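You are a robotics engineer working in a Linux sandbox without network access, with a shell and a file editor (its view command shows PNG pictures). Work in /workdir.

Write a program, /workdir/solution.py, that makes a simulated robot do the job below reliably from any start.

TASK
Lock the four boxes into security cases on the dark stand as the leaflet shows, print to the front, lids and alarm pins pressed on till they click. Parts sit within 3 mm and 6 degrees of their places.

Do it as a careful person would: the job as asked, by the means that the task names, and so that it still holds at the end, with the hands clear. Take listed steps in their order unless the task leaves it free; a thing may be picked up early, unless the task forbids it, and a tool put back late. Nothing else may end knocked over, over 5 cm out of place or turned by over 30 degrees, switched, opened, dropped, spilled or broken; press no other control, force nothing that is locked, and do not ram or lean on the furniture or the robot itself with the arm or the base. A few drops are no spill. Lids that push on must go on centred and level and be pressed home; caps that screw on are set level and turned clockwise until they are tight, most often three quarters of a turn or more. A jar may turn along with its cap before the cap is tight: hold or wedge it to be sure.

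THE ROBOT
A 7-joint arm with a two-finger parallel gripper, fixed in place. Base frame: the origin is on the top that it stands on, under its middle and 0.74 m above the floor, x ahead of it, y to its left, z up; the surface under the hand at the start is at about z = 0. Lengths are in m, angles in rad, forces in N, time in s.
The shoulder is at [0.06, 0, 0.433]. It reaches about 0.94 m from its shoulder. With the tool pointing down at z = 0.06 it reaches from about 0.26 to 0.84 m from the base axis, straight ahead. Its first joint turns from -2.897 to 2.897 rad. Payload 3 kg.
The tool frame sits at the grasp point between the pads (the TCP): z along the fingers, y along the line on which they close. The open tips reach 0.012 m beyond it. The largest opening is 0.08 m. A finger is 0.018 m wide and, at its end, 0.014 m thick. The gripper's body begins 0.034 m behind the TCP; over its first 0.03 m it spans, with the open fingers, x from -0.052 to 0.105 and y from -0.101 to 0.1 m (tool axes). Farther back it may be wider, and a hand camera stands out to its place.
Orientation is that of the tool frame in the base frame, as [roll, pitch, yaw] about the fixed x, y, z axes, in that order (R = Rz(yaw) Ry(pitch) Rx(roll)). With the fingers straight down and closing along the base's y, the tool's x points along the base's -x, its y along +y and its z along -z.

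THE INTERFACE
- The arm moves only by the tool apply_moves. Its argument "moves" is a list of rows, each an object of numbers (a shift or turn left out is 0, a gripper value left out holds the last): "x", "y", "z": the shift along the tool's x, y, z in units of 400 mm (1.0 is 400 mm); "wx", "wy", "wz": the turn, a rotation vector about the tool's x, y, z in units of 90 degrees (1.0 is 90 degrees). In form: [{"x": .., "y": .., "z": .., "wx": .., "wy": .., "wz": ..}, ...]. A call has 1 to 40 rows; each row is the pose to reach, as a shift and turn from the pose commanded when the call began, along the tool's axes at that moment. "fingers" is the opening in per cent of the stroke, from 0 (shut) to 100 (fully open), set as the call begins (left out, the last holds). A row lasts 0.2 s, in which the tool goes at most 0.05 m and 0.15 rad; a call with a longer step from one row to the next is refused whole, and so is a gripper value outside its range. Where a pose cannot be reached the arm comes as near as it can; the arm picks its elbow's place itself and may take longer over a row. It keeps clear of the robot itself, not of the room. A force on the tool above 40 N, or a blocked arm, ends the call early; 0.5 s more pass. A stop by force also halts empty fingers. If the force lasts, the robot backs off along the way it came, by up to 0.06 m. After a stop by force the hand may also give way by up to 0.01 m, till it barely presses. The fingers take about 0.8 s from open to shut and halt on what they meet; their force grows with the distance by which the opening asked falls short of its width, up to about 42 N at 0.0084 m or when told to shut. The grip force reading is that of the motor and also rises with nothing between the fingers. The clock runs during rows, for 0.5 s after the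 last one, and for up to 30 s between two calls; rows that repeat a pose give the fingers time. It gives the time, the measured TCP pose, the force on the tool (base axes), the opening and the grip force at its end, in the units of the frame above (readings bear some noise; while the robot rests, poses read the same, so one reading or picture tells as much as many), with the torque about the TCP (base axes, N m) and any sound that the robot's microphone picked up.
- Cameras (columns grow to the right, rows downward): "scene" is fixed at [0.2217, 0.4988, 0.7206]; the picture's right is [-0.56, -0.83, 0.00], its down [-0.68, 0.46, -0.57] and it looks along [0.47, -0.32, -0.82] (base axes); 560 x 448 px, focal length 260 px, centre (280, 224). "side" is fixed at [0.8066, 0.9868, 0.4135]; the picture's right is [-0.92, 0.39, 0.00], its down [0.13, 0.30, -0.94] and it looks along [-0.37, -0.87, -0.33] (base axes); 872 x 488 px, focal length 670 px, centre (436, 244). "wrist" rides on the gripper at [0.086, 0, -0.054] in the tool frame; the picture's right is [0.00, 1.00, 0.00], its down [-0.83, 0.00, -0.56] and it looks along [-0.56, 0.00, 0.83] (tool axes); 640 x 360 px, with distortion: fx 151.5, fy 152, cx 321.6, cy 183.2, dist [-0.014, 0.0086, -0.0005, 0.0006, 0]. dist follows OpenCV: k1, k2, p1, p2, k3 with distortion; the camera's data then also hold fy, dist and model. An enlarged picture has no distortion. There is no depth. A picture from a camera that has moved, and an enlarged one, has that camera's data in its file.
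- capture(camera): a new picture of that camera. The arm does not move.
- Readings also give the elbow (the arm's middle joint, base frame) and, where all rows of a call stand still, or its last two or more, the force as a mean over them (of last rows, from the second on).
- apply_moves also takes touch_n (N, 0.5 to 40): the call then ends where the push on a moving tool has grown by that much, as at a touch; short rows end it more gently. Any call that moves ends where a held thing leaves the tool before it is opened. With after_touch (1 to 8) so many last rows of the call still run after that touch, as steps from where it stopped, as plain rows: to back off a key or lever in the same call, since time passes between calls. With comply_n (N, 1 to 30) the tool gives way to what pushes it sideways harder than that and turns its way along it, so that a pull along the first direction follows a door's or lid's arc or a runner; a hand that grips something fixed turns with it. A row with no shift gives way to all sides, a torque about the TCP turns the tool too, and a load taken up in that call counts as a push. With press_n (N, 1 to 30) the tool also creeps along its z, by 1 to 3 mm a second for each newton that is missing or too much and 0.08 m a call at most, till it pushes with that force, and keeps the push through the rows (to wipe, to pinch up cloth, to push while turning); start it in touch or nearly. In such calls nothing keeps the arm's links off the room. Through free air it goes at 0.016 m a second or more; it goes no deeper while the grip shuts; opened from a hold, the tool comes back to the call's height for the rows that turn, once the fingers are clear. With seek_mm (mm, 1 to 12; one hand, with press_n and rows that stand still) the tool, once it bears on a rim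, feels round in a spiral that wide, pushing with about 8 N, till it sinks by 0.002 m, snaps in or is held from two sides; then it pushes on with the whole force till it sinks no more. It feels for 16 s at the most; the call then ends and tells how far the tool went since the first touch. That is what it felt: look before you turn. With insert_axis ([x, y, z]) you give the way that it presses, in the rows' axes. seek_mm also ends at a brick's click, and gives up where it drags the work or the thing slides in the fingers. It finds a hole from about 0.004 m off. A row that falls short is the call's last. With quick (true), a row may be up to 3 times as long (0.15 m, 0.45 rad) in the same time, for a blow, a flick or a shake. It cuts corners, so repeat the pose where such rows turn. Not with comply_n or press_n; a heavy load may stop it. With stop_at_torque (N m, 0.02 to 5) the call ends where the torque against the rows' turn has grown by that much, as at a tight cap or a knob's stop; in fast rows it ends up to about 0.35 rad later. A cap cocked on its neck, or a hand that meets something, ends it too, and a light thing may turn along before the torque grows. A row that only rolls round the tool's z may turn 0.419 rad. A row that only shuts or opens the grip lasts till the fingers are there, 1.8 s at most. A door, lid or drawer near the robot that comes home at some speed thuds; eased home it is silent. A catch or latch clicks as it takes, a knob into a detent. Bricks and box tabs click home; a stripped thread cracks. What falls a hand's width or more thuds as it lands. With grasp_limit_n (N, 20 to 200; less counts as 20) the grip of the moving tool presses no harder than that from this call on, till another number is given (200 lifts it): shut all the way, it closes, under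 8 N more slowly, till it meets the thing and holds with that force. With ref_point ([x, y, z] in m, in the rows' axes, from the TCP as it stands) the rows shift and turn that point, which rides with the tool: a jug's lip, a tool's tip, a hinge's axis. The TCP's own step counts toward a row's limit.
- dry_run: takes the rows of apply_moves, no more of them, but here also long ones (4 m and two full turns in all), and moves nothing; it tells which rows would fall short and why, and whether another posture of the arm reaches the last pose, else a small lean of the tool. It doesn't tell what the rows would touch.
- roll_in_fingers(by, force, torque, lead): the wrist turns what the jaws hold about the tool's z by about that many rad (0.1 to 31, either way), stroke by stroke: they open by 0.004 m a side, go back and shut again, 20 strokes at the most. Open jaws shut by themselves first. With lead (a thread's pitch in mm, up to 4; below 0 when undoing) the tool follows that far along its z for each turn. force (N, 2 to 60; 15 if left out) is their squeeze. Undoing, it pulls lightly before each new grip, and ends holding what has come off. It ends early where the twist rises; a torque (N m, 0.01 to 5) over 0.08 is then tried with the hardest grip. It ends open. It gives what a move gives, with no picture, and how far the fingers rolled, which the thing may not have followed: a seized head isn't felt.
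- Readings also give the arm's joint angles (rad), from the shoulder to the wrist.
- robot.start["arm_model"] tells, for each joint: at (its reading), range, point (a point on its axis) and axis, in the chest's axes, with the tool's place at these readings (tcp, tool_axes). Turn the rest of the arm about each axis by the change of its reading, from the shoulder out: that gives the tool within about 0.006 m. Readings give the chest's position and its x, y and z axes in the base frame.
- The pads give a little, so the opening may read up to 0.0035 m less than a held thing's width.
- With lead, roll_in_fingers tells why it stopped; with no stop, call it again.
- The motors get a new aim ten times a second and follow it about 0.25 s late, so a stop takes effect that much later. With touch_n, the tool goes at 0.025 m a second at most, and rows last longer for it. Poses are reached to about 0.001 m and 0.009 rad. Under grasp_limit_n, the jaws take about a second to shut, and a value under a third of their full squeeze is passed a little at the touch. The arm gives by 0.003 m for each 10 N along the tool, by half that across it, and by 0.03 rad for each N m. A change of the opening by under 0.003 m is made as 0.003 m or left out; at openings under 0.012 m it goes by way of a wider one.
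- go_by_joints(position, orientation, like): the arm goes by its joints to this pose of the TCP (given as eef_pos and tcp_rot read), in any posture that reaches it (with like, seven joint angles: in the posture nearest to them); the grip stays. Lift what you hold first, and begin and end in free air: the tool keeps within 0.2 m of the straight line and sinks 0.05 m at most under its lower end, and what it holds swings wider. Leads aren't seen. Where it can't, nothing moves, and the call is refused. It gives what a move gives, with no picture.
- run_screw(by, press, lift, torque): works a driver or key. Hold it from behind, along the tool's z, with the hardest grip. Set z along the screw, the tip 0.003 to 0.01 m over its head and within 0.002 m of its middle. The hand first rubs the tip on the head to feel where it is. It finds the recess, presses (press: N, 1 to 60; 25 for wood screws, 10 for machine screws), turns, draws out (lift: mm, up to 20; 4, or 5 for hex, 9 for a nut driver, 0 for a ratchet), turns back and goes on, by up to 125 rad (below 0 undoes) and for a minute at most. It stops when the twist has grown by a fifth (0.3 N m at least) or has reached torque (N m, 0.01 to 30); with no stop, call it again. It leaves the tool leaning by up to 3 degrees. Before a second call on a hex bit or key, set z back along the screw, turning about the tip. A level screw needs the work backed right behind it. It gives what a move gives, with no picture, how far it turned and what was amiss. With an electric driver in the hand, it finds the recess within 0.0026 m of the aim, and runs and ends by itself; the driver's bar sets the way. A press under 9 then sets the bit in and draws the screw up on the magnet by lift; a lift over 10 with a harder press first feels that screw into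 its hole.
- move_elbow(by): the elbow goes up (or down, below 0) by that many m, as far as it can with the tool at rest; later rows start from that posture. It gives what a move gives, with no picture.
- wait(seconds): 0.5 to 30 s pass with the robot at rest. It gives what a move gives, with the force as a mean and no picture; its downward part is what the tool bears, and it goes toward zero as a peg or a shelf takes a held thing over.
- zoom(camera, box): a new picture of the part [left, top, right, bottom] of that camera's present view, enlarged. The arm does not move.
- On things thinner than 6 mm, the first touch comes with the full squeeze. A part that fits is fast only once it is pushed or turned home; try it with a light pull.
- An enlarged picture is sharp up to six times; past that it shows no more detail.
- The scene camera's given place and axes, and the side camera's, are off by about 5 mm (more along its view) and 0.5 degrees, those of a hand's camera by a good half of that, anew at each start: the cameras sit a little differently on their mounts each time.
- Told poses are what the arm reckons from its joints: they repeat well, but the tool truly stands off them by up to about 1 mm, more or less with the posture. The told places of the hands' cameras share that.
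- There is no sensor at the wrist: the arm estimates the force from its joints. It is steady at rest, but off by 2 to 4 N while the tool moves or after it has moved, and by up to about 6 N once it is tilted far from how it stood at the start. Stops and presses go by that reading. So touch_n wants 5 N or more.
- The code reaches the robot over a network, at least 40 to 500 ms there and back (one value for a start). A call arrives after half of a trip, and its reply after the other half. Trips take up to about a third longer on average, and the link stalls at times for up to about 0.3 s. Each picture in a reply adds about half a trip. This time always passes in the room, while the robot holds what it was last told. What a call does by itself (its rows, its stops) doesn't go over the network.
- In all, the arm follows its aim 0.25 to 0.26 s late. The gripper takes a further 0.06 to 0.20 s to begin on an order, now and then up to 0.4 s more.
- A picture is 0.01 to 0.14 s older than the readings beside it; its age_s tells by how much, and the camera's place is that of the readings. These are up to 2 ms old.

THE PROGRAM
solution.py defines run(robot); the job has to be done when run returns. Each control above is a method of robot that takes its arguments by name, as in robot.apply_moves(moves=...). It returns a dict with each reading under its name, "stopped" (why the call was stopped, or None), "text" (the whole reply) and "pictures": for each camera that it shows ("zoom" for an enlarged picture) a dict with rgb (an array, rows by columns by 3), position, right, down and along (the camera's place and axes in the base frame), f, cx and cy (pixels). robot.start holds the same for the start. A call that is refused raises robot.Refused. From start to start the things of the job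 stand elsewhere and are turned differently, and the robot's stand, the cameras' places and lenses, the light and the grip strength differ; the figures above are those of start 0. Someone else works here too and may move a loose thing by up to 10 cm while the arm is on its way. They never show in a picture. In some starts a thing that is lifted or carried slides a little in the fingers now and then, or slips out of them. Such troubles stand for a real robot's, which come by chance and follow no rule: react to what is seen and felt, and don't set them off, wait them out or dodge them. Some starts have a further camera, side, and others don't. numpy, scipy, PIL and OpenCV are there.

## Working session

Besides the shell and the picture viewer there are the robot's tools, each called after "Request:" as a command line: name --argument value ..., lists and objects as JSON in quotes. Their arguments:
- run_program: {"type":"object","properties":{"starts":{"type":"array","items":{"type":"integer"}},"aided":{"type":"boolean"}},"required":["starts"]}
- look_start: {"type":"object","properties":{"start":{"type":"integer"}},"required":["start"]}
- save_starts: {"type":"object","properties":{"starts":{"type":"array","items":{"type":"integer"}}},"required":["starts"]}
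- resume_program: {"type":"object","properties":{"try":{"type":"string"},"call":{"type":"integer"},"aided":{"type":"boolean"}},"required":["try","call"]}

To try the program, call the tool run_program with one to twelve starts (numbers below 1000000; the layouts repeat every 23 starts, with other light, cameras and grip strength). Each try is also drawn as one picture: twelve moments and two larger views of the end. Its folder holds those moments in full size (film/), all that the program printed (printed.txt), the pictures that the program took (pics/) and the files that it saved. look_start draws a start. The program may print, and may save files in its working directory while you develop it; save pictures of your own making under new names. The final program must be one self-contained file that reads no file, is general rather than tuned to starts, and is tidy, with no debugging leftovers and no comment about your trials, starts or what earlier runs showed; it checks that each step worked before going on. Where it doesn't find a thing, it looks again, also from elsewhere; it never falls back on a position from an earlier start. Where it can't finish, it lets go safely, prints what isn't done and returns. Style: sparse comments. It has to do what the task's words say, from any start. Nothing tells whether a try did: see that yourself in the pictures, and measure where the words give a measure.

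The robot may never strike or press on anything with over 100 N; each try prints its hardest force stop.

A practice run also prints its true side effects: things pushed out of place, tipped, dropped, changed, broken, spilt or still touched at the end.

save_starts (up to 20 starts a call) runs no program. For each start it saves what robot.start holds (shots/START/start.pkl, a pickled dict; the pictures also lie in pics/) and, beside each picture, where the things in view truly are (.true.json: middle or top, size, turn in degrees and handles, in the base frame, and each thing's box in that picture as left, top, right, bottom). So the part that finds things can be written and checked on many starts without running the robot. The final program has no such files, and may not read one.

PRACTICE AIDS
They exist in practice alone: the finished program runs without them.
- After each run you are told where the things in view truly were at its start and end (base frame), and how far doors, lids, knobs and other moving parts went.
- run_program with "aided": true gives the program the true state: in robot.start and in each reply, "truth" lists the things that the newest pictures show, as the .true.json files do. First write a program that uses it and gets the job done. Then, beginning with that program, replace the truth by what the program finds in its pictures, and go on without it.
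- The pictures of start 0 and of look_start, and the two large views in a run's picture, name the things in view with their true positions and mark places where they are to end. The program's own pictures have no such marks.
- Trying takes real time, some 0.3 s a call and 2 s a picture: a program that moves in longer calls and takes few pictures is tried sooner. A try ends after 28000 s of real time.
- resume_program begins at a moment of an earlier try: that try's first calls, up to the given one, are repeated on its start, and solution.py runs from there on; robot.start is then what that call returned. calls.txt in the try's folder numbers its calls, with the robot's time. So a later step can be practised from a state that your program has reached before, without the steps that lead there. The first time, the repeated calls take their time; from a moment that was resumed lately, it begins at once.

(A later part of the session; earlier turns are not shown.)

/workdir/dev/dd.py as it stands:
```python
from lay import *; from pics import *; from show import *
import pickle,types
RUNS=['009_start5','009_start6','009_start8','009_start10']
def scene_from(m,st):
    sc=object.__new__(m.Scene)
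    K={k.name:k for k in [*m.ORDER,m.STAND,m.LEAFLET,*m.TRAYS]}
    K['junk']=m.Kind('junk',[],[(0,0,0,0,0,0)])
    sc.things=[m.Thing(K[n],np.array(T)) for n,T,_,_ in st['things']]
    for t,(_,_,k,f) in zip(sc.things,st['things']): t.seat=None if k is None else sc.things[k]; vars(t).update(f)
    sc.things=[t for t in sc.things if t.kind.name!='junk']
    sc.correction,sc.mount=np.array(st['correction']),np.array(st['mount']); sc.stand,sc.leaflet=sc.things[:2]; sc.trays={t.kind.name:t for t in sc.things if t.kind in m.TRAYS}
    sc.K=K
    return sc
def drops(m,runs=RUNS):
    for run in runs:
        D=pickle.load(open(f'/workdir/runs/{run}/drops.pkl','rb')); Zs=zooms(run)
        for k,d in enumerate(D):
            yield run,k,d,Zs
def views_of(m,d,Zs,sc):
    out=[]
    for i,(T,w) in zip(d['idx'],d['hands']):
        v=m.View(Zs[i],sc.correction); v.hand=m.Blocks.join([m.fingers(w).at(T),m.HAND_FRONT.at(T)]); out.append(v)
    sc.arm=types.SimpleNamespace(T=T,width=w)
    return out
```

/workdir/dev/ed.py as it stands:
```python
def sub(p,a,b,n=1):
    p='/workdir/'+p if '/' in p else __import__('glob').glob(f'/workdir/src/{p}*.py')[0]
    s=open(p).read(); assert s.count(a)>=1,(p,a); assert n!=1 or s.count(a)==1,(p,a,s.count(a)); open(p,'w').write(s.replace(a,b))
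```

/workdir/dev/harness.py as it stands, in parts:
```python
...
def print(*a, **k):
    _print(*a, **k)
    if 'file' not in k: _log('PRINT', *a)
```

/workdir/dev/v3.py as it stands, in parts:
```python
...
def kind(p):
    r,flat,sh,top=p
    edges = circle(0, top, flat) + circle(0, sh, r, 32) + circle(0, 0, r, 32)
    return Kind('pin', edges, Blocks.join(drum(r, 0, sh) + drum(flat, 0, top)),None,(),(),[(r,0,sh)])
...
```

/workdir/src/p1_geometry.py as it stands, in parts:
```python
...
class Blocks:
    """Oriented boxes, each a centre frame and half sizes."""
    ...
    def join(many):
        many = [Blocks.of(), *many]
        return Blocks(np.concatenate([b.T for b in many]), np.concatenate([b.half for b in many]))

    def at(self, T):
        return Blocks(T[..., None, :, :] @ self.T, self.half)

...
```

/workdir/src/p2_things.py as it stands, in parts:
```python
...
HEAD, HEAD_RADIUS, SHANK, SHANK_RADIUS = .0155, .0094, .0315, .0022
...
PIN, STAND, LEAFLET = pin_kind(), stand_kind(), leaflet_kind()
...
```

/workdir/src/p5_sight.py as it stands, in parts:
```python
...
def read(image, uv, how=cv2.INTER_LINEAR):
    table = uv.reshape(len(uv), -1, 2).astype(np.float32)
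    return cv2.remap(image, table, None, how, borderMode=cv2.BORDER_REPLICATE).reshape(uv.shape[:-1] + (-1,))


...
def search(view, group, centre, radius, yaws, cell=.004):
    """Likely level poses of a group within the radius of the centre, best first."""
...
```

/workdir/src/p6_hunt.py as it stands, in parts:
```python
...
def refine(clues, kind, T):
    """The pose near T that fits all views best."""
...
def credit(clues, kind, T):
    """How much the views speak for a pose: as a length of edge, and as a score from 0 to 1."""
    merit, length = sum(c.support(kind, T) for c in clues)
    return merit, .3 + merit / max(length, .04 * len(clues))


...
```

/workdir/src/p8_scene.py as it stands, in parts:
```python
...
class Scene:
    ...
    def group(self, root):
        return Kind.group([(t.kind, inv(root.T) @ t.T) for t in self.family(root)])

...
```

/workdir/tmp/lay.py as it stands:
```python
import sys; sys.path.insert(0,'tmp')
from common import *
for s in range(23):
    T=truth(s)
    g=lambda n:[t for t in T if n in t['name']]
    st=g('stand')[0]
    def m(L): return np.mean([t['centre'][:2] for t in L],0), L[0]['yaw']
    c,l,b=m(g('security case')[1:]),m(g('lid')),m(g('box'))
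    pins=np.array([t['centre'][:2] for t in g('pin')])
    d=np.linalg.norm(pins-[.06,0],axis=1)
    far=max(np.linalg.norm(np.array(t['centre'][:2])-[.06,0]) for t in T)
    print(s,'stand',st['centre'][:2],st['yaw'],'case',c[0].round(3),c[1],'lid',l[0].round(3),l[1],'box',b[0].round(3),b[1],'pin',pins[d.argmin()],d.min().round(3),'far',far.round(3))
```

View /workdir/tmp/a.png

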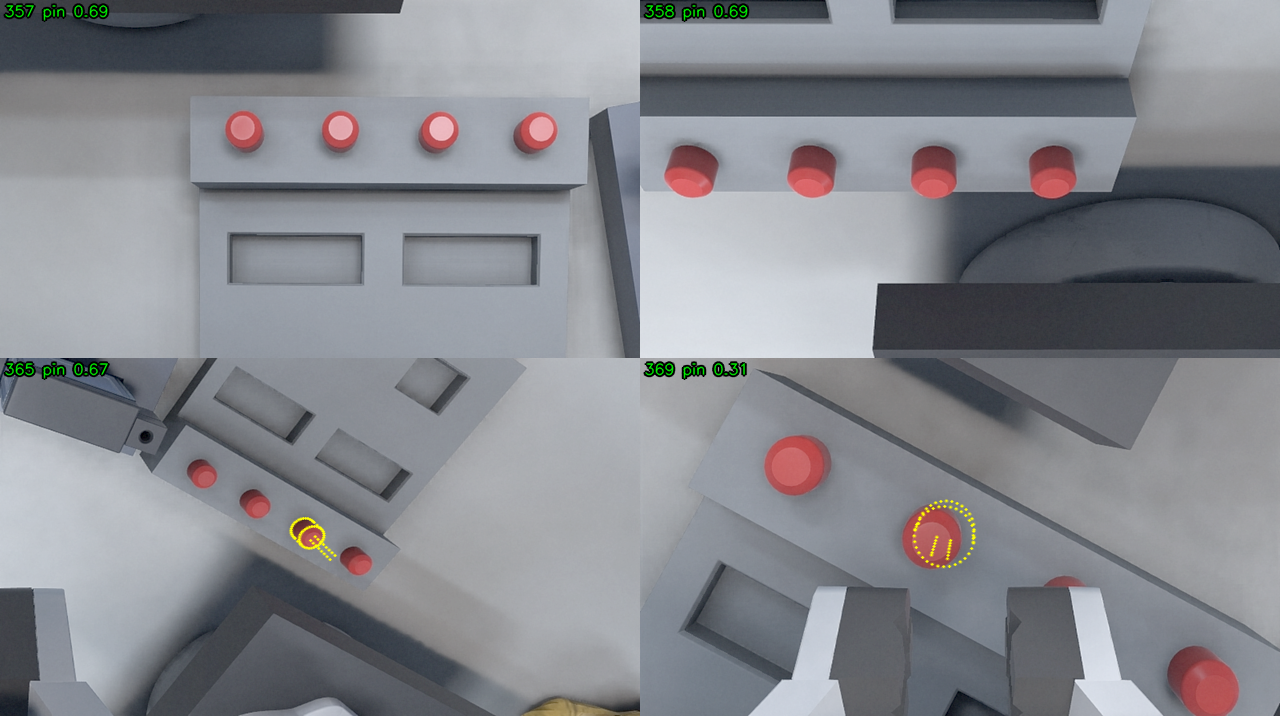

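```bash
cd /workdir && sed -n '1504,1532p;1896,1965p' runs/035_start71/log.txt | grep -v "leaflet\|tray " | cut -c1-200; ls dev; cat dev/harness.py | head -120
```

```text
pick pin cost 0.75 tcp [ 0.  0. 17.] x [ 0.48 -0.66  0.57]
  #849 t3786 n7 z287.4   [ 0.5  0.4 -0.1  4.2  1.6 -0.3] F [0. 1. 1.] w79.9
  #851 t3790 swing [ 125. -176.  154.] [ 0.6  0.8 -1.3  2.9  0.9  1.1 -0.8] dq 0.04 w79.9
  #852 t3791 n3 z114.1 o31  [ 0.2  0.3 -0.4  2.6  0.7 -1.1] F [-1.  2. -1.] w31.3
  see[347] pin 0.93 [ 7.2  1.9 -0.2 -0.1 -0.  -0. ] f601 [ 117.6 -179.2   36.4] -178.5
  #854 t3792 n3 z73.9 o31  [-0.2  0.1 -0.4  0.4  0.1 -0.5] F [0. 1. 0.] w31.3
  #855 t3794 n5 z53.9   [ 0.5 -0.2 -0.1 -1.2 -1.1 -0.5] F [0. 1. 4.] w31.3 9
  #856 t3795 n1 z53.9 o0  [ 0.5 -0.3 -0.1 -2.3  0.3  0.8] F [-1.  1.  1.] w17.6
  (pick cpu 3.1)
put 
  #857 EXTRA stopped in row 5: the held thing left the tool; the commanded pose is now the measured one ['stopped in row 5: the held thing left the tool; the commanded pose is now the measured one']
  #857 t3800 n11 z266.9  FAIL [  -0.1    0.5 -144.5   -3.1   -3.6   -1.1] F [-1.  1. -1.] w0.0
PRINT the part slipped out of the fingers
  #858 t3800 n1 z122.4   [ 0.1  0.1 -0.2  0.8  0.6  0. ] F [-1.  1. -1.] w0.0
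== advance after call 858
  #859 t3802 n5 z194.1   [ 0.7  0.3 -0.5  3.8 -3.3 -1.4] F [-0.  2. -0.] w0.0
search_round pin [ 118. -179.    0.]
  #860 t3815 n11 z422.1   [-0.5  0.6  0.1 -0.  -0.  -5. ] F [ 0.  0. -1.] w0.0
  #862 t3821 swing [ 118. -297.  436.] [-1.8 -0.5  0.3  2.5  0.2  1.6 -3.1] dq 0.04 w0.0
  #864 t3827 swing [ 220. -238.  211.] [ 0.  -0.1 -1.   2.8 -0.4  0.8 -3.2] dq 0.05 w0.0
  #866 t3831 swing [347. -46. 348.] [ 0.8 -0.7 -0.8  2.7 -0.6  1.4 -3.2] dq 0.01 w0.0
  see[348] stand 0.74 [-1.9  4.1 -1.5 -0.1  0.1  2.9] f377 [ 409.1 -215.8   -1.8] -170.1
  see[349] stand 0.77 [-2.7 -1.4 -0.6 -0.   0.5  5.3] f259 [ 408.9 -210.3   -0.8] -169.9
  see[350] stand 0.51 [-0.9 -6.8 -0.2 -0.1  0.2  3.2] f451 [ 406.2 -205.3   -0.5] -170.1
  HUNT [348, 349, 350] pin 0.35 at [ 122. -175.   42.] up [-0.03  0.05  1.  ] ceil 0.045 cpu 6
  HUNT [348, 349, 350] pin 0.35 at [ 122. -175.   42.] up [-0.03  0.05  1.  ] ceil 0.099 cpu 8
pick pin cost 0.81 tcp [-0.  0. 17.] x [-0.   -0.82  0.57]
  #1041 t4327 swing [  77. -177.  124.] [ 0.1  0.8 -1.1  2.8  1.1  1.1 -0.7] dq 0.04 w15.8
  #1042 t4328 n1 z124.0 o31  [-0.3  0.2 -0.2  1.3  0.4 -1.6] F [-0.  0.  1.] w31.0
  see[459] pin 0.93 [ 9.6  0.5 -0.1 -0.1  0.   0. ] f601 [  67.9 -178.2   36.4] 180.0
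  #1044 t4330 n4 z73.9 o31  [ 0.  -0.  -0.3  1.2  2.2 -0.3] F [-1.  1.  1.] w31.0
  #1045 t4331 n5 z53.9   [ 0.3 -0.3  0.   0.2  2.2 -0.3] F [-1.  1.  0.] w31.0 9
  #1046 t4332 n1 z53.9 o0  [ 0.3 -0.3  0.1  0.2  2.2 -0.3] F [-1.  1.  0.] w17.6
put 
  #1047 t4335 n8 z206.9   [ 0.2  0.5 -0.1  3.2 -2.  -1.3] F [-1.  1.  0.] w17.6
  #1049 t4339 swing [ 450. -246.  208.] [-0.5  0.4 -0.1  2.1  0.1  1.3 -0. ] dq 0.0 w17.6
  held[460] pin 0.76 [-0.5 -0.8  0.3  0.1  0.   0.1] True
  see[460] stand 0.72 [ 0.8 -0.2 -0.3  0.   0.2 -3.3] f548 [ 408.3 -212.3   -0.3] -170.2
  see[460] tall lid 0.73 [-0.1 -0.1 -0.2 -0.2 -0.2  3.3] f548 [ 484.1 -239.3  109.5] -169.0
  #1051 t4342 n2 z189.0   [-0.2 -0.2  0.1  4.4  0.9 -0.2] F [-1.  1. -0.] w17.6
  #1052 t4344 n8 z169.0   [-0.3 -0.2  0.2  3.3 -0.8 -0.2] F [ 0.  1. -2.] w17.6 8
  #1053 t4346 n6 z143.5   [-0.4 -0.1 -0.2  3.3 -0.8 -2.2] F [-1.  1. -1.] w17.6 16
  #1054 EXTRA None ['heard: snap']
  #1054 t4347 n3 z136.5   [-0.8 -0.7  4.6  6.8  1.6 -1.3] F [-6.  3. 13.] w17.6
  #1055 t4348 n2 z142.5   [-0.2 -0.  -0.7  3.1  0.5 -1.6] F [-0.  1. -4.] w17.6
  #1056 t4349 n1 z142.5 o31  [-0.2 -0.   0.6  3.1  0.5 -1.6] F [-1.  1. -1.] w30.6
  #1057 t4350 n3 z182.5   [ 0.  -0.2 -0.5  3.1  0.5 -1.6] F [ 0.  1. -1.] w30.6
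  (put cpu 2.3)
== advance after call 1057
regrasp pin direct None
PRINT no grip on the pin
  #1058 t4381 n1 z182.5   [ 0.1 -0.4 -0.4  3.1  0.5 -1.6] F [ 0.  1. -2.] w30.6
== advance after call 1058
  #1059 t4382 n3 z209.4   [ 0.  -0.5 -0.1  3.8  0.  -0.2] F [-0.  2. -2.] w30.6
review 
  #1060 t4387 swing [ 455. -254.  292.] [-0.2  0.1 -0.5  2.3  0.2  1.   0.3] dq 0.01 w30.6
  see[461] stand 0.75 [-0.4  0.  -1.8 -0.1  7.1 29. ] f366 [ 408.7 -212.3   -1.8] -170.0
  see[461] wide case 0.83 [ 0.1 -1.4  0.   0.3  0.  -3.1] f366 [ 472.2 -158.     8. ] -170.9
  see[461] wide case 0.76 [  1.6   1.2   0.   -0.5   0.4 -12.8] f366 [ 347.2 -183.8    7.9] -171.2
  see[461] tall case 0.60 [-0.1  0.9  0.  -0.3 -0.   1.4] f366 [ 484.9 -240.1    8.1] -168.9
  see[464] pin 0.88 [ 0.   0.3 -0.   0.   0.   0. ] f316 [ 223.7 -178.3   36.6] -178.9
  see[464] pin 0.84 [ 0.1 -0.6 -0.   0.   0.1  0. ] f316 [ 174.5 -178.1   36.5] -178.9
  see[465] tall box 0.30 [ -4.8   1.8   0.1  -0.   -0.1 -50.2] f599 [542.6  -5.4  -0.2] -118.6
  see[466] pin 0.67 [-0.4 -0.  -0.2 -0.   0.  -0. ] f594 [ 124.4 -177.7   48.1] -166.2
  see[468] tall case 0.52 [-0.2  0.2  0.  -1.2  0.1 -0.3] f510 [ 153.9 -180.7   23.2] -90.4
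  see[469] tall lid 0.82 [ 0.1  0.3  0.   0.1 -0.  -1.1] f500 [ 359.9 -434.1   11.5] 178.9
  #1070 t4394 swing [616.  34. 251.] [ 0.3  0.5 -0.1  1.7 -0.1  1.4 -0.3] dq 0.02 w30.6
  see[472] tall box 0.68 [-0.3 -0.1 -0.   0.3 -0.7  2. ] f603 [539.   -8.7  -0.3] -115.6
  #1074 t4401 swing [ 509. -460.  391.] [ 0.1  0.7 -1.   1.6  0.1  1.2  1.7] dq 0.02 w30.6
  (review cpu 8.8)
== advance after call 1075
regrasp pin direct None
  (regrasp cpu 23.7)
pick pin cost 1.41 tcp [ 1. -2. 24.] x [ 0.51 -0.72  0.47] ASIDE up [0. 0. 1.] at [  72. -180.   37.]
  #1076 t4435 swing [ 173. -176.  116.] [ 0.4  0.6 -1.   2.9  0.9  0.8 -0.7] dq 0.03 w30.6
  see[474] pin 0.81 [ 7.1  0.9 -0.1 -0.1 -0.  -0. ] f602 [ 167.5 -179.2   36.4] -178.9
P1.pkl
aided.py
build.sh
bx.py
cal.py
dd.py
dims.py
drops.py
dsheet.py
ed.py
fake.py
fakes.sh
geo.py
h1.py
h2.py
h3.py
harness.py
lay.py
lg.sh
lidtest.py
m1.py
m2.py
m3.py
m4.py
m5.py
main.py
mkresume.py
p9probe.py
p9probe2.py
pics.py
pk.py
plan_test.py
pn.py
probe.py
rehunt.py
resume.py
rooms.py
s1.py
s2.py
sc.py
show.py
st.py
sum.sh
t10.py
t11.py
t12.py
t13.py
t14.py
t15.py
t16.py
t17.py
t18.py
t19.py
t20.py
t21.py
t22.py
t23.py
t24.py
t25.py
t26.py
t27.py
t28.py
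t29.py
t30.py
t31.py
t32.py
t40.py
t41.py
t42.py
t43.py
t44.py
t45.py
t46.py
t9.py
tests.py
upset.py
v1.py
v2.py
v3.py
view.py
w2.py
wall.py


# ======== development harness
import pickle as _pk, time as _time
_LOG = open('log.txt', 'w'); _REC = []; _Z = [0]
np.set_printoptions(suppress=True, linewidth=200)
def _log(*a):
    print(*a, file=_LOG); _LOG.flush()
def _d(A, B):
    D = inv(A) @ B
    return np.r_[D[:3, 3] * 1e3, turn_of(D) * 1e3].round(1)
def _w(A, B):
    return np.r_[(B - A)[:3, 3] * 1e3, turn_of(B @ inv(A)) * 1e3].round(1)
class _Robot:
    def __init__(s, r): s.r = r; s.start = r.start; s.Refused = r.Refused; s.n = 0; s.last = r.start; s.truth = r.start.get('truth')
    def __getattr__(s, name):
        def call(**kw):
            s.n += 1
            try: rep = getattr(s.r, name)(**kw)
            except s.r.Refused as e:
                _log(f'  #{s.n} {name} REFUSED', e); raise
            if name == 'zoom':
                _Z[0] += 1; s.truth = rep.get('truth')
                rep['pictures']['zoom']['index'] = _Z[0]
            elif 'time_s' in rep:
                s.last = rep
                extra = [l for l in rep['text'].split('\n') if l.split(':')[0] not in ('time_s', 'eef_pos', 'tcp_rot', 'wrist_force', 'ft_torque', 'grip_width', 'gripper_force', 'joint angles', 'elbow', 'chest position', 'chest axes', 'mean force', 'stopped') and not l.startswith(('joints allow', 'stops so far', 'hardest press'))]
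                if extra or rep['stopped']: _log(f'  #{s.n} EXTRA', rep['stopped'], extra)
            return rep
        return call
_follow, _swing, _locate, _vinit = Arm.follow, Arm.swing, locate, View.__init__
def _f(self, poses, opening=None, **o):
    ok = None
    try:
        ok = _follow(self, poses, opening, **o)
        return ok
    finally:
        _log(f'  #{self.robot.n} t{self.robot.last["time_s"]:.0f} n{len(poses)} z{poses[-1][2,3]*1e3:.1f}', '' if opening is None else f'o{opening*1e3:.0f}', '' if ok else 'FAIL', _w(poses[-1], self.T), 'F', self.force.round(0), f'w{self.width*1e3:.1f}', *o.values())
def _s(self, q):
    try: _swing(self, q)
    finally: _log(f'  #{self.robot.n} t{self.robot.last["time_s"]:.0f} swing', (self.T[:3,3]*1e3).round(), q.round(1), 'dq', np.abs(q - self.q).max().round(2), f'w{self.width*1e3:.1f}')
def _vi(self, picture, correction=np.eye(4), hand=Blocks.of()):
    _vinit(self, picture, correction, hand); self.index = picture.get('index'); self.correction = correction
def locate(view, kind, T, spread, hiders, pivot=None):
    R, score = _locate(view, kind, T, spread, hiders, pivot)
    if spread[1] == .0012: return R, score
    P = T if pivot is None else pivot
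    _log(f'  see[{view.index}] {kind.name} {score:.2f}', _d(P, R @ inv(T) @ P), f'f{view.f:.0f}', (R[:3, 3]*1e3).round(1), round(np.degrees(yaw_of(R)), 1))
    _REC.append(dict(index=view.index, correction=view.correction, kind=kind.name, T=T, R=R, score=score, spread=spread, hiders=(hiders.T, hiders.half), pivot=pivot, edges=kind.edges, solids=(kind.solids.T, kind.solids.half), rounds=kind.rounds))
    return R, score
Arm.follow, Arm.swing, View.__init__ = _f, _s, _vi
def _wrap(cls, name, fmt):
    old = getattr(cls, name)
    def new(self, *a, **k):
        t0 = _time.process_time(); _log(f'{name}', fmt(self, *a, **k)); r = old(self, *a, **k); dt = _time.process_time() - t0
        if dt > 2: _log(f'  ({name} cpu {dt:.1f})')
        return r
    setattr(cls, name, new)
_wrap(Job, 'pick', lambda s, p: f'{p.part.kind.name} cost {p.cost:.2f} tcp {(p.grip[:3, 3] * 1e3).round()} x {p.grip[:3, 0].round(2)}' + ('' if p.step.final else f' ASIDE up {p.step.home()[2, :3].round(1)} at {(p.step.home()[:3, 3] * 1e3).round()}'))
_fh = Scene.find_held
def _find_held(self, view, part, trust):
    T, P, acc, got = part.T, self.arm.T, self.accept, []
    self.accept = lambda t, R, s: got.append((R, s)) or acc(t, R, s)
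    try: ok = _fh(self, view, part, trust)
    finally: del self.accept
    R, score = got[0]; kind = part.kind; hiders = self.hiders(view, part)
    _log(f'  held[{view.index}] {kind.name} {score:.2f}', _d(P, R @ inv(T) @ P), ok)
    _REC.append(dict(index=view.index, correction=view.correction, kind=kind.name, T=T, R=R, score=score, spread=(.011, .0006, .011, .012, .28, .012), hiders=(hiders.T, hiders.half), pivot=P, edges=kind.edges, solids=(kind.solids.T, kind.solids.half), rounds=kind.rounds))
    return ok
Scene.find_held = _find_held
_wrap(Job, 'slide', lambda s, p: f'{_d(p.part.T, p.step.home())} cost {p.cost:.2f}')
_wrap(Job, 'put', lambda s, *a: '')
_wrap(Scene, 'review', lambda s, *a: '')
_wrap(Planner, 'regrasp', lambda s, p, *a: f'{p.kind.name} direct {a[1].cost if len(a) > 1 else None}')
_wrap(Job, 'push_home', lambda s, p, *a: p.kind.name)
_wrap(Scene, 'search_round', lambda s, p, c, *a: f'{p.kind.name} {(c * 1e3).round()}')
_hunt = hunt; _HUNTS = []
def hunt(clues, kind, solids, centre, radius, ceiling, guesses):
    t0 = _time.process_time(); T, score = _hunt(clues, kind, solids, centre, radius, ceiling, guesses)
    _log(f'  HUNT {[c.view.index for c in clues]} {kind.name} {score:.2f} at', (place(T, kind.hull.T[0, :3, 3]) * 1e3).round(), 'up', T[2, :3].round(2), f'ceil {ceiling:.3f} cpu {_time.process_time() - t0:.0f}')
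    for c in clues:
        _REC.append(dict(index=c.view.index, correction=c.view.correction, kind=kind.name, T=T, R=T, score=score, hiders=(c.hiders.T, c.hiders.half), edges=kind.edges, solids=(kind.solids.T, kind.solids.half), rounds=kind.rounds, hand=(c.view.hand.T, c.view.hand.half), hunt=(centre, radius, ceiling, guesses), state=_state(_JOB[0]), pivot=None))
    return T, score
_JOB = []; _jinit = Job.__init__
def _ji(self, robot):
    _jinit(self, robot); _JOB.append(self)
Job.__init__ = _ji
_KINDS = {k.name: k for k in [*ORDER, STAND, LEAFLET, *TRAYS]}
_STATES = {}
def _state(job):
    sc = job.scene
    return dict(things=[(t.kind.name, t.T.tolist(), sc.things.index(t.seat) if t.seat else None, {k: v for k, v in vars(t).items() if isinstance(v, (bool, int))}) for t in sc.things], correction=sc.correction.tolist(), mount=sc.mount.tolist())
def _restore(job, st):
    sc = job.scene; sc.things = [Thing(_KINDS[n], np.array(T)) for n, T, _, _ in st['things']]
    for t, (_, _, k, flags) in zip(sc.things, st['things']):
        t.seat = None if k is None else sc.things[k]; vars(t).update(flags)
    sc.correction, sc.mount = np.array(st['correction']), np.array(st['mount'])
    sc.stand, sc.leaflet = sc.things[:2]; sc.trays = {t.kind.name: t for t in sc.things if t.kind in TRAYS}
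_advance = Job.advance
def _adv(self):
    _STATES[self.arm.robot.n] = _state(self); _log(f'== advance after call {self.arm.robot.n}')
    return _advance(self)
Job.advance = _adv
_print = print
def print(*a, **k):
    _print(*a, **k)
    if 'file' not in k: _log('PRINT', *a)
```

```bash
cd /workdir && grep -l "slipped" runs/*/log.txt | while read f; do grep -B40 "PRINT the part slipped\|left the tool" $f | grep "^pick" | tail -5 | sed "s|^|$f |" | cut -c1-60; done | sort | uniq | awk '{print $3,$4}' | sort | uniq -c; grep -h "HUNT.* pin " runs/*/log.txt | cut -c1-140 | tail -50
```

```text
      1 pin cost
     17 tall box
      9 tall case
      7 tall lid
      6 wide box
     17 wide case
     13 wide lid
  HUNT [54, 55, 56] pin 0.70 at [180. 268.  42.] up [ 0.01 -0.08 -1.  ] ceil 0.101 cpu 6
  HUNT [59, 60] pin 0.48 at [181. 221.  44.] up [ 0.1  -0.07 -0.99] ceil 0.049 cpu 3
  HUNT [61, 62, 63] pin 0.66 at [181. 117.  43.] up [ 0.    0.04 -1.  ] ceil 0.045 cpu 5
  HUNT [64, 65] pin 0.56 at [179. 118.  42.] up [-0.07  0.08 -0.99] ceil 0.050 cpu 2
  HUNT [66, 67, 68] pin 0.67 at [180. 269.  41.] up [ 0.01  0.06 -1.  ] ceil 0.045 cpu 5
  HUNT [69, 70] pin 0.45 at [180. 270.  41.] up [ 0.02  0.05 -1.  ] ceil 0.048 cpu 2
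  HUNT [66, 67, 68] pin 0.67 at [180. 269.  41.] up [ 0.01  0.06 -1.  ] ceil 0.101 cpu 6
  HUNT [71, 72] pin 0.46 at [181. 270.  41.] up [-0.    0.13 -0.99] ceil 0.048 cpu 3
  HUNT [73, 74, 75] pin 0.66 at [180. 216.  42.] up [ 0.02  0.02 -1.  ] ceil 0.045 cpu 5
  HUNT [76, 77] pin 0.54 at [180. 219.  42.] up [ 0.01 -0.04 -1.  ] ceil 0.049 cpu 2
  HUNT [73, 74, 75] pin 0.66 at [180. 216.  42.] up [ 0.02  0.02 -1.  ] ceil 0.101 cpu 6
  HUNT [78, 79] pin 0.53 at [180. 219.  42.] up [ 0.01 -0.05 -1.  ] ceil 0.049 cpu 3
  HUNT [80, 81, 82] pin 0.29 at [182. 114.  48.] up [ 0.33 -0.28 -0.9 ] ceil 0.045 cpu 6
  HUNT [80, 81, 82] pin 0.75 at [211. 173. 100.] up [ 0.73 -0.    0.69] ceil 0.101 cpu 6
  HUNT [83, 84] pin 0.61 at [179. 218.  42.] up [ 0.07  0.04 -1.  ] ceil 0.087 cpu 3
  HUNT [85, 86, 87] pin 0.70 at [181. 269.  42.] up [-0.07 -0.02 -1.  ] ceil 0.045 cpu 5
  HUNT [88, 89] pin 0.47 at [179. 269.  41.] up [ 0.01 -0.01 -1.  ] ceil 0.048 cpu 3
  HUNT [85, 86, 87] pin 0.70 at [181. 269.  42.] up [-0.07 -0.02 -1.  ] ceil 0.101 cpu 7
  HUNT [90, 91] pin 0.46 at [179. 269.  42.] up [-0.03 -0.02 -1.  ] ceil 0.048 cpu 2
  HUNT [92, 93, 94] pin 0.63 at [180. 268.  42.] up [ 0.    0.02 -1.  ] ceil 0.045 cpu 5
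  HUNT [95, 96] pin 0.44 at [181. 269.  41.] up [ 0.15  0.02 -0.99] ceil 0.049 cpu 3
  HUNT [92, 93, 94] pin 0.63 at [180. 268.  42.] up [ 0.    0.02 -1.  ] ceil 0.101 cpu 7
  HUNT [97, 98] pin 0.46 at [181. 269.  40.] up [ 0.15 -0.   -0.99] ceil 0.049 cpu 3
  HUNT [99, 100, 101] pin 0.36 at [192. 294.  79.] up [ 0.3  -0.01  0.95] ceil 0.045 cpu 5
  HUNT [99, 100, 101] pin 0.39 at [187. 279.  61.] up [-0.64 -0.03  0.77] ceil 0.112 cpu 7
  HUNT [102, 103, 104] pin 0.66 at [183. 270.  41.] up [ 0.01 -0.03 -1.  ] ceil 0.045 cpu 4
  HUNT [105, 106] pin 0.45 at [180. 269.  42.] up [-0.02 -0.01 -1.  ] ceil 0.048 cpu 2
  HUNT [107, 108, 109] pin 0.08 at [187. 112.  59.] up [0.15 0.09 0.98] ceil 0.045 cpu 5
  HUNT [107, 108, 109] pin 0.08 at [187. 112.  59.] up [0.15 0.09 0.98] ceil 0.101 cpu 7
  HUNT [110, 111, 112] pin -0.42 at [502. 408.  53.] up [1.   0.   0.05] ceil 0.045 cpu 5
  HUNT [113, 114, 115] pin 0.04 at [494. 562.  39.] up [ 0.98  0.   -0.2 ] ceil 0.045 cpu 5
  HUNT [116, 117, 118] pin -0.29 at [491. 190.  32.] up [ 0.59 -0.   -0.81] ceil 0.045 cpu 4
  HUNT [119, 120, 121] pin -0.62 at [147. 582.   4.] up [ 1.    0.   -0.03] ceil 0.045 cpu 6
  HUNT [119, 120, 121] pin -0.62 at [147. 582.   4.] up [ 1.    0.   -0.03] ceil 0.112 cpu 7
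  HUNT [107, 108, 109] pin 0.37 at [671. 213.   6.] up [ 0.33 -0.03 -0.94] ceil 0.045 cpu 5
  HUNT [107, 108, 109] pin 0.61 at [672. 214.   7.] up [-1.   -0.    0.01] ceil 0.145 cpu 8
  HUNT [107, 108, 109, 110, 111] pin 0.64 at [672. 214.   7.] up [-1.   -0.   -0.02] ceil 0.015 cpu 5
  HUNT [125, 126, 127] pin 0.50 at [625. 231.   6.] up [ 1.   -0.01 -0.06] ceil 0.045 cpu 7
  HUNT [125, 126, 127, 128, 129] pin 0.52 at [625. 230.   6.] up [ 1.   -0.   -0.06] ceil 0.015 cpu 5
  HUNT [168, 169, 170] pin -0.25 at [697.   4.  10.] up [ 0.7   0.03 -0.71] ceil 0.045 cpu 7
  HUNT [168, 169, 170] pin 0.55 at [735. 211.   7.] up [-0.99  0.02 -0.1 ] ceil 0.145 cpu 11
  HUNT [168, 169, 170, 171, 172] pin 0.57 at [734. 211.   8.] up [1.   0.   0.06] ceil 0.015 cpu 5
  HUNT [503, 504, 505] pin 0.73 at [ 227. -174.   76.] up [-0.05 -0.06  1.  ] ceil 0.045 cpu 6
  HUNT [503, 504, 505, 506, 507] pin 0.76 at [ 228. -172.   76.] up [-0.04 -0.04  1.  ] ceil 0.051 cpu 4
  HUNT [348, 349, 350] pin 0.35 at [ 122. -175.   42.] up [-0.03  0.05  1.  ] ceil 0.045 cpu 6
  HUNT [348, 349, 350] pin 0.35 at [ 122. -175.   42.] up [-0.03  0.05  1.  ] ceil 0.099 cpu 8
  HUNT [351, 352, 353] pin 0.37 at [ 124. -178.   38.] up [-0.03 -0.03 -1.  ] ceil 0.045 cpu 6
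  HUNT [351, 352, 353] pin 0.37 at [ 124. -178.   38.] up [-0.03 -0.03 -1.  ] ceil 0.098 cpu 7
  HUNT [354, 355, 356] pin 0.71 at [ 112. -211.   78.] up [ 0.09 -0.26  0.96] ceil 0.045 cpu 5
  HUNT [354, 355, 356, 357, 358] pin 0.69 at [ 122. -182.   43.] up [ 0.03 -0.   -1.  ] ceil 0.054 cpu 4
```

```bash
cd /workdir && cat dev/rehunt.py dev/ed.py dev/pics.py dev/lay.py | head -120; tail -3 runs/035_start71/log.txt; grep -c HUNT runs/*/log.txt | grep -v ":0" | tail -40
```

```text
"""rehunt.py RUN [first index...]: replays the hunts of a run"""
from dd import *
import time
m=load(); np.set_printoptions(suppress=True,linewidth=200)
def hunts(run):
    R=[r for r in recs(run) if 'hunt' in r]; Zs=zooms(run); G=[]
    for r in R:
        if G and G[-1][0]['T'] is r['T']: G[-1].append(r)
        else: G.append([r])
    for g in G:
        sc=scene_from(m,g[0]['state']); kind=sc.K[g[0]['kind']]
        views=[m.View(Zs[r['index']],r['correction'],m.Blocks(*r['hand'])) for r in g]
        yield g,sc,kind,views
if __name__=='__main__':
    ims=[]
    for g,sc,kind,views in hunts(sys.argv[1]):
        if sys.argv[2:] and str(g[0]['index']) not in sys.argv[2:]: continue
        t0=time.time(); clues=[m.Clues(v,kind,sc.known()) for v in views]
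        solids=m.Blocks.join([m.TABLE,m.MOUNT]+[t.kind.solids.at(t.T) for t in sc.known()])
        T,score=m.hunt(clues,kind,solids,*(g[0]['hunt']+([],))[:4])
        f=lambda T:(str((m.place(T,kind.hull.T[0,:3,3])*1e3).round())+' up '+str(T[2,:3].round(2)))
        print([r['index'] for r in g],kind.name,f"was {g[0]['score']:.2f}",f(g[0]['T']),f'now {score:.2f}',f(T),f'gap {kind.hull.at(T).gap(solids)*1e3:.1f} cpu {time.time()-t0:.0f}',flush=True)
        ims+=[label(overlay(m,c.view,[(kind,T,c.hiders)],S=1),f"{r['index']} {score:.2f}") for c,r in zip(clues[:2],g)]
    sheet(ims[:8],'/workdir/tmp/a.png',2)
    import resource; print('MB',resource.getrusage(resource.RUSAGE_SELF).ru_maxrss//1024)
def sub(p,a,b,n=1):
    p='/workdir/'+p if '/' in p else __import__('glob').glob(f'/workdir/src/{p}*.py')[0]
    s=open(p).read(); assert s.count(a)>=1,(p,a); assert n!=1 or s.count(a)==1,(p,a,s.count(a)); open(p,'w').write(s.replace(a,b))
import json,glob,pickle,os,numpy as np,cv2
def rundir(run): return f'/workdir/runs/{run}' if os.path.isdir(f'/workdir/runs/{run}') else sorted(glob.glob(f'/workdir/runs/{run}*'))[0]
def zooms(run):
    out=[None]
    for f in sorted(glob.glob(f'{rundir(run)}/pics/*_zoom.json'),key=lambda f:int(f.split('/')[-1].split('_')[0])):
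        p=json.load(open(f)); p={k:(np.array(v) if isinstance(v,list) else v) for k,v in p.items()}; p['rgb']=cv2.imread(f[:-4]+'png')[...,::-1].copy(); p['file']=f; p['index']=len(out); out.append(p)
    return out
def recs(run): return pickle.load(open(f'{rundir(run)}/rec.pkl','rb'))
import sys,glob; sys.path.insert(0,'/workdir/tmp')
from common import truth,start
import numpy as np
def load(pattern='/workdir/src/p*.py'):
    import types
    m=types.ModuleType('sol'); exec(compile(''.join(open(f).read() for f in sorted(glob.glob(pattern))),'sol','exec'),m.__dict__); return m
def layout(m,s):
    T=truth(s); g=lambda n:[t for t in T if n in t['name']]
    def F(L):
        c=np.mean([t['centre'] for t in L],0); c[2]=0
        return m.frame(c,np.radians(L[0]['yaw'])*m.Z)
    out={'stand':F(g('stand')),'case tray':F([t for t in g('security case') if 'stand' not in t['name']]),'lid tray':F(g('lid')),'box tray':F(g('box'))}
    return out
PRINT Not in place: 1 x tall case, 1 x tall box, 1 x tall lid, 2 x pin.
peak MB 581 (-1, -1)
correction [ 1.5 -2.3  2.3 -1.3 -5.8  4. ]
runs/010_start0/log.txt:15
runs/010_start2/log.txt:26
runs/010_start3/log.txt:2
runs/010_start7/log.txt:6
runs/012_start13/log.txt:2
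runs/012_start16/log.txt:2
runs/012_start9/log.txt:4
runs/015_start38/log.txt:2
runs/015_start40/log.txt:2
runs/015_start43/log.txt:2
runs/016_start38/log.txt:2
runs/017_start24/log.txt:26
runs/018_start47/log.txt:2
runs/018_start57/log.txt:2
runs/018_start64/log.txt:3
runs/018_start68/log.txt:6
runs/027_start32/log.txt:2
runs/029_start73/log.txt:4
runs/029_start82/log.txt:4
runs/029_start86/log.txt:56
runs/030_start73/log.txt:2
runs/032_start70/log.txt:4
runs/032_start86/log.txt:4
runs/034_start69/log.txt:8
runs/034_start71/log.txt:28
runs/034_start83/log.txt:14
runs/035_start71/log.txt:96
runs/035_start83/log.txt:40
```

```bash
cd /workdir/dev && python3 - <<'E'
from ed import sub
sub('p6','''def hunt(clues, kind, solids, centre, radius, ceiling, guesses):
    """The likeliest pose of a part that rests on the solids, and its score."""
    def judged(T):
        T = refine(clues, kind, T)
        merit, score = credit(clues, kind, T)
        return merit * np.interp(kind.hull.at(T).gap(solids), (-.011, -.004, .003, .009), (0, 1, 1, .6)), T, score
''','''def soundness(kind, T, solids):
    """How well a part would rest on the solids: 0 deep inside them, and less than 1 in the air."""
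    # An upright pin stands in a hole, which the solids leave out, so only its head counts.
    count = 1 if kind is PIN and T[2, 2] > .95 and T[2, 3] > SHANK else None
    gap = Blocks(kind.hull.T[:count], kind.hull.half[:count]).at(T).gap(solids)
    return np.interp(gap, (-.011, -.004, .003, .009), (0, 1, 1, .6))


def hunt(clues, kind, solids, centre, radius, ceiling, guesses):
    """The likeliest pose of a part that rests on the solids, and its score."""
    def judged(T):
        T = refine(clues, kind, T)
        (merit, score), weight = credit(clues, kind, T), soundness(kind, T, solids)
        return merit * weight, T, score * (weight > .3)
''')
sub('p8','''                _, score = credit(clues, kind, T)
''','''                score = credit(clues, kind, T)[1] * (soundness(kind, T, solids) > .3)
''')
E
(timeout 550 python3 rehunt.py 035_start71 348 351 354 2>&1 | cut -c1-200) 
```

```text
[348, 349, 350] pin was 0.35 [ 122. -175.   42.] up [-0.03  0.05  1.  ] now 0.39 [ 121. -174.   41.] up [-0.1   0.02  0.99] gap -17.0 cpu 6
[348, 349, 350] pin was 0.35 [ 122. -175.   42.] up [-0.03  0.05  1.  ] now 0.39 [ 121. -174.   41.] up [-0.1   0.02  0.99] gap -17.0 cpu 8
[351, 352, 353] pin was 0.37 [ 124. -178.   38.] up [-0.03 -0.03 -1.  ] now 0.65 [ 124. -178.   41.] up [0.02 0.01 1.  ] gap -21.3 cpu 6
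[351, 352, 353] pin was 0.37 [ 124. -178.   38.] up [-0.03 -0.03 -1.  ] now 0.65 [ 124. -178.   41.] up [0.02 0.01 1.  ] gap -21.3 cpu 7
[354, 355, 356] pin was 0.71 [ 112. -211.   78.] up [ 0.09 -0.26  0.96] now 0.65 [ 113. -208.   73.] up [ 0.28 -0.29  0.91] gap 0.3 cpu 5
[354, 355, 356, 357, 358] pin was 0.69 [ 122. -182.   43.] up [ 0.03 -0.   -1.  ] now 0.83 [ 121. -182.   46.] up [-0.05  0.05  1.  ] gap -26.1 cpu 5
MB 683
```

```bash
cd /workdir && python3 - <<'E'
import re,glob,numpy as np
for f in sorted(glob.glob('runs/03[0-5]*/log.txt')):
    L=open(f).read().split('\n'); out=[]
    for i,l in enumerate(L):
        if l.startswith('pick'):
            for k in L[i+1:i+12]:
                if 'see[' in k:
                    m=re.search(r'see\[\d+\] (.*?) (-?[\d.]+) \[(.*?)\]',k); v=np.array(m.group(3).split(),float); out.append((np.hypot(*v[:2]),m.group(1))); break
    if out: print(f.split('/')[1],len(out),' '.join(f'{d:.0f}' for d,_ in out), [l for l in L if l.startswith('correction')])
E
```

```text
030_start73 9 1 0 1 1 1 0 0 1 1 ['correction [-0.3 -0.7 -2.6  1.   2.7  1.4]']
032_start109 18 1 1 1 1 1 1 1 1 1 1 0 2 1 1 0 0 0 1 ['correction [ 3.3 -3.9  6.3 -6.7 -2.5 -1.2]']
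032_start113 17 0 0 2 1 0 1 1 1 1 0 0 1 0 1 1 1 1 ['correction [ 2.2 -0.5 -0.1 -4.2  4.2 -6.7]']
032_start69 17 0 1 2 1 1 3 3 2 4 1 0 1 1 2 1 1 1 ['correction [-0.5 -1.  -1.3  1.7  4.7  2. ]']
032_start70 20 0 2 1 1 1 1 1 1 2 3 2 1 2 2 0 0 1 1 1 0 ['correction [-0.1  0.7  1.6 -3.6  7.2  0.1]']
032_start71 22 4 6 6 7 2 2 8 7 5 3 1 0 5 5 5 8 7 5 8 5 7 7 ['correction [ 1.4 -2.4  2.4 -2.3 -5.2  2.6]']
032_start76 18 2 1 2 1 1 1 3 2 2 1 0 2 0 1 1 1 1 1 ['correction [-1.5  0.5  5.6 -1.   3.   4.7]']
032_start83 17 1 1 2 2 1 1 2 2 1 1 0 0 1 1 1 1 0 ['correction [ 3.2  1.6 -0.5 -3.3  2.7 -2.8]']
032_start86 25 3 2 1 3 1 2 2 1 1 2 3 2 2 0 4 3 2 1 2 2 1 3 3 2 1 ['correction [ 1.3 -0.5 -1.9 -4.8 -3.6 -2.1]']
032_start90 17 1 1 1 2 2 1 1 0 1 1 0 1 1 1 1 1 1 ['correction [-3.  -0.9  3.2 -8.4 -0.7 -5.1]']
032_start96 17 4 3 4 1 1 6 5 4 6 3 0 4 2 6 5 3 2 ['correction [ 3.   1.1 -0.5  1.1 -5.   5.9]']
034_start69 37 0 0 2 2 1 13 3 3 3 4 3 1 3 12 1 1 3 3 3 1 1 1 2 3 2 3 1 1 1 1 1 1 0 0 1 0 1 ['correction [-0.5 -0.9 -1.1  2.   4.6  2.7]']
034_start71 49 11 2 5 3 6 3 2 12 10 8 6 3 3 3 2 8 6 3 7 8 7 9 7 11 1 5 5 3 7 5 5 8 4 7 13 4 7 3 8 6 2 2 6 1 6 6 10 6 10 ['correction [ 1.6 -2.4  2.4 -1.2 -5.8  3.7]']
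034_start83 30 2 0 1 2 1 12 2 2 2 0 3 0 2 14 0 1 1 0 1 2 1 13 2 1 1 1 2 1 1 1 ['correction [ 3.   1.6 -0.6 -3.3  3.4 -3.6]']
035_start69 21 1 1 1 1 5 3 11 3 4 4 4 3 2 1 13 1 1 3 2 2 2 ['correction [-0.8 -0.8 -1.   2.3  5.4  1. ]']
035_start71 35 10 3 3 4 1 1 3 3 6 4 3 3 6 5 6 5 8 5 5 8 10 4 3 12 1 7 5 6 6 6 5 5 10 7 2 ['correction [ 1.5 -2.3  2.3 -1.3 -5.8  4. ]']
035_start76 22 2 1 1 0 0 1 0 12 4 1 3 2 1 0 1 6 1 1 1 1 0 1 ['correction [-1.2  0.9  5.3 -0.5  2.4  5. ]']
035_start83 24 1 0 0 1 2 1 10 2 2 3 3 1 1 1 7 3 2 0 1 12 1 1 1 0 ['correction [ 3.1  1.6 -0.5 -3.3  2.9 -3.6]']
```

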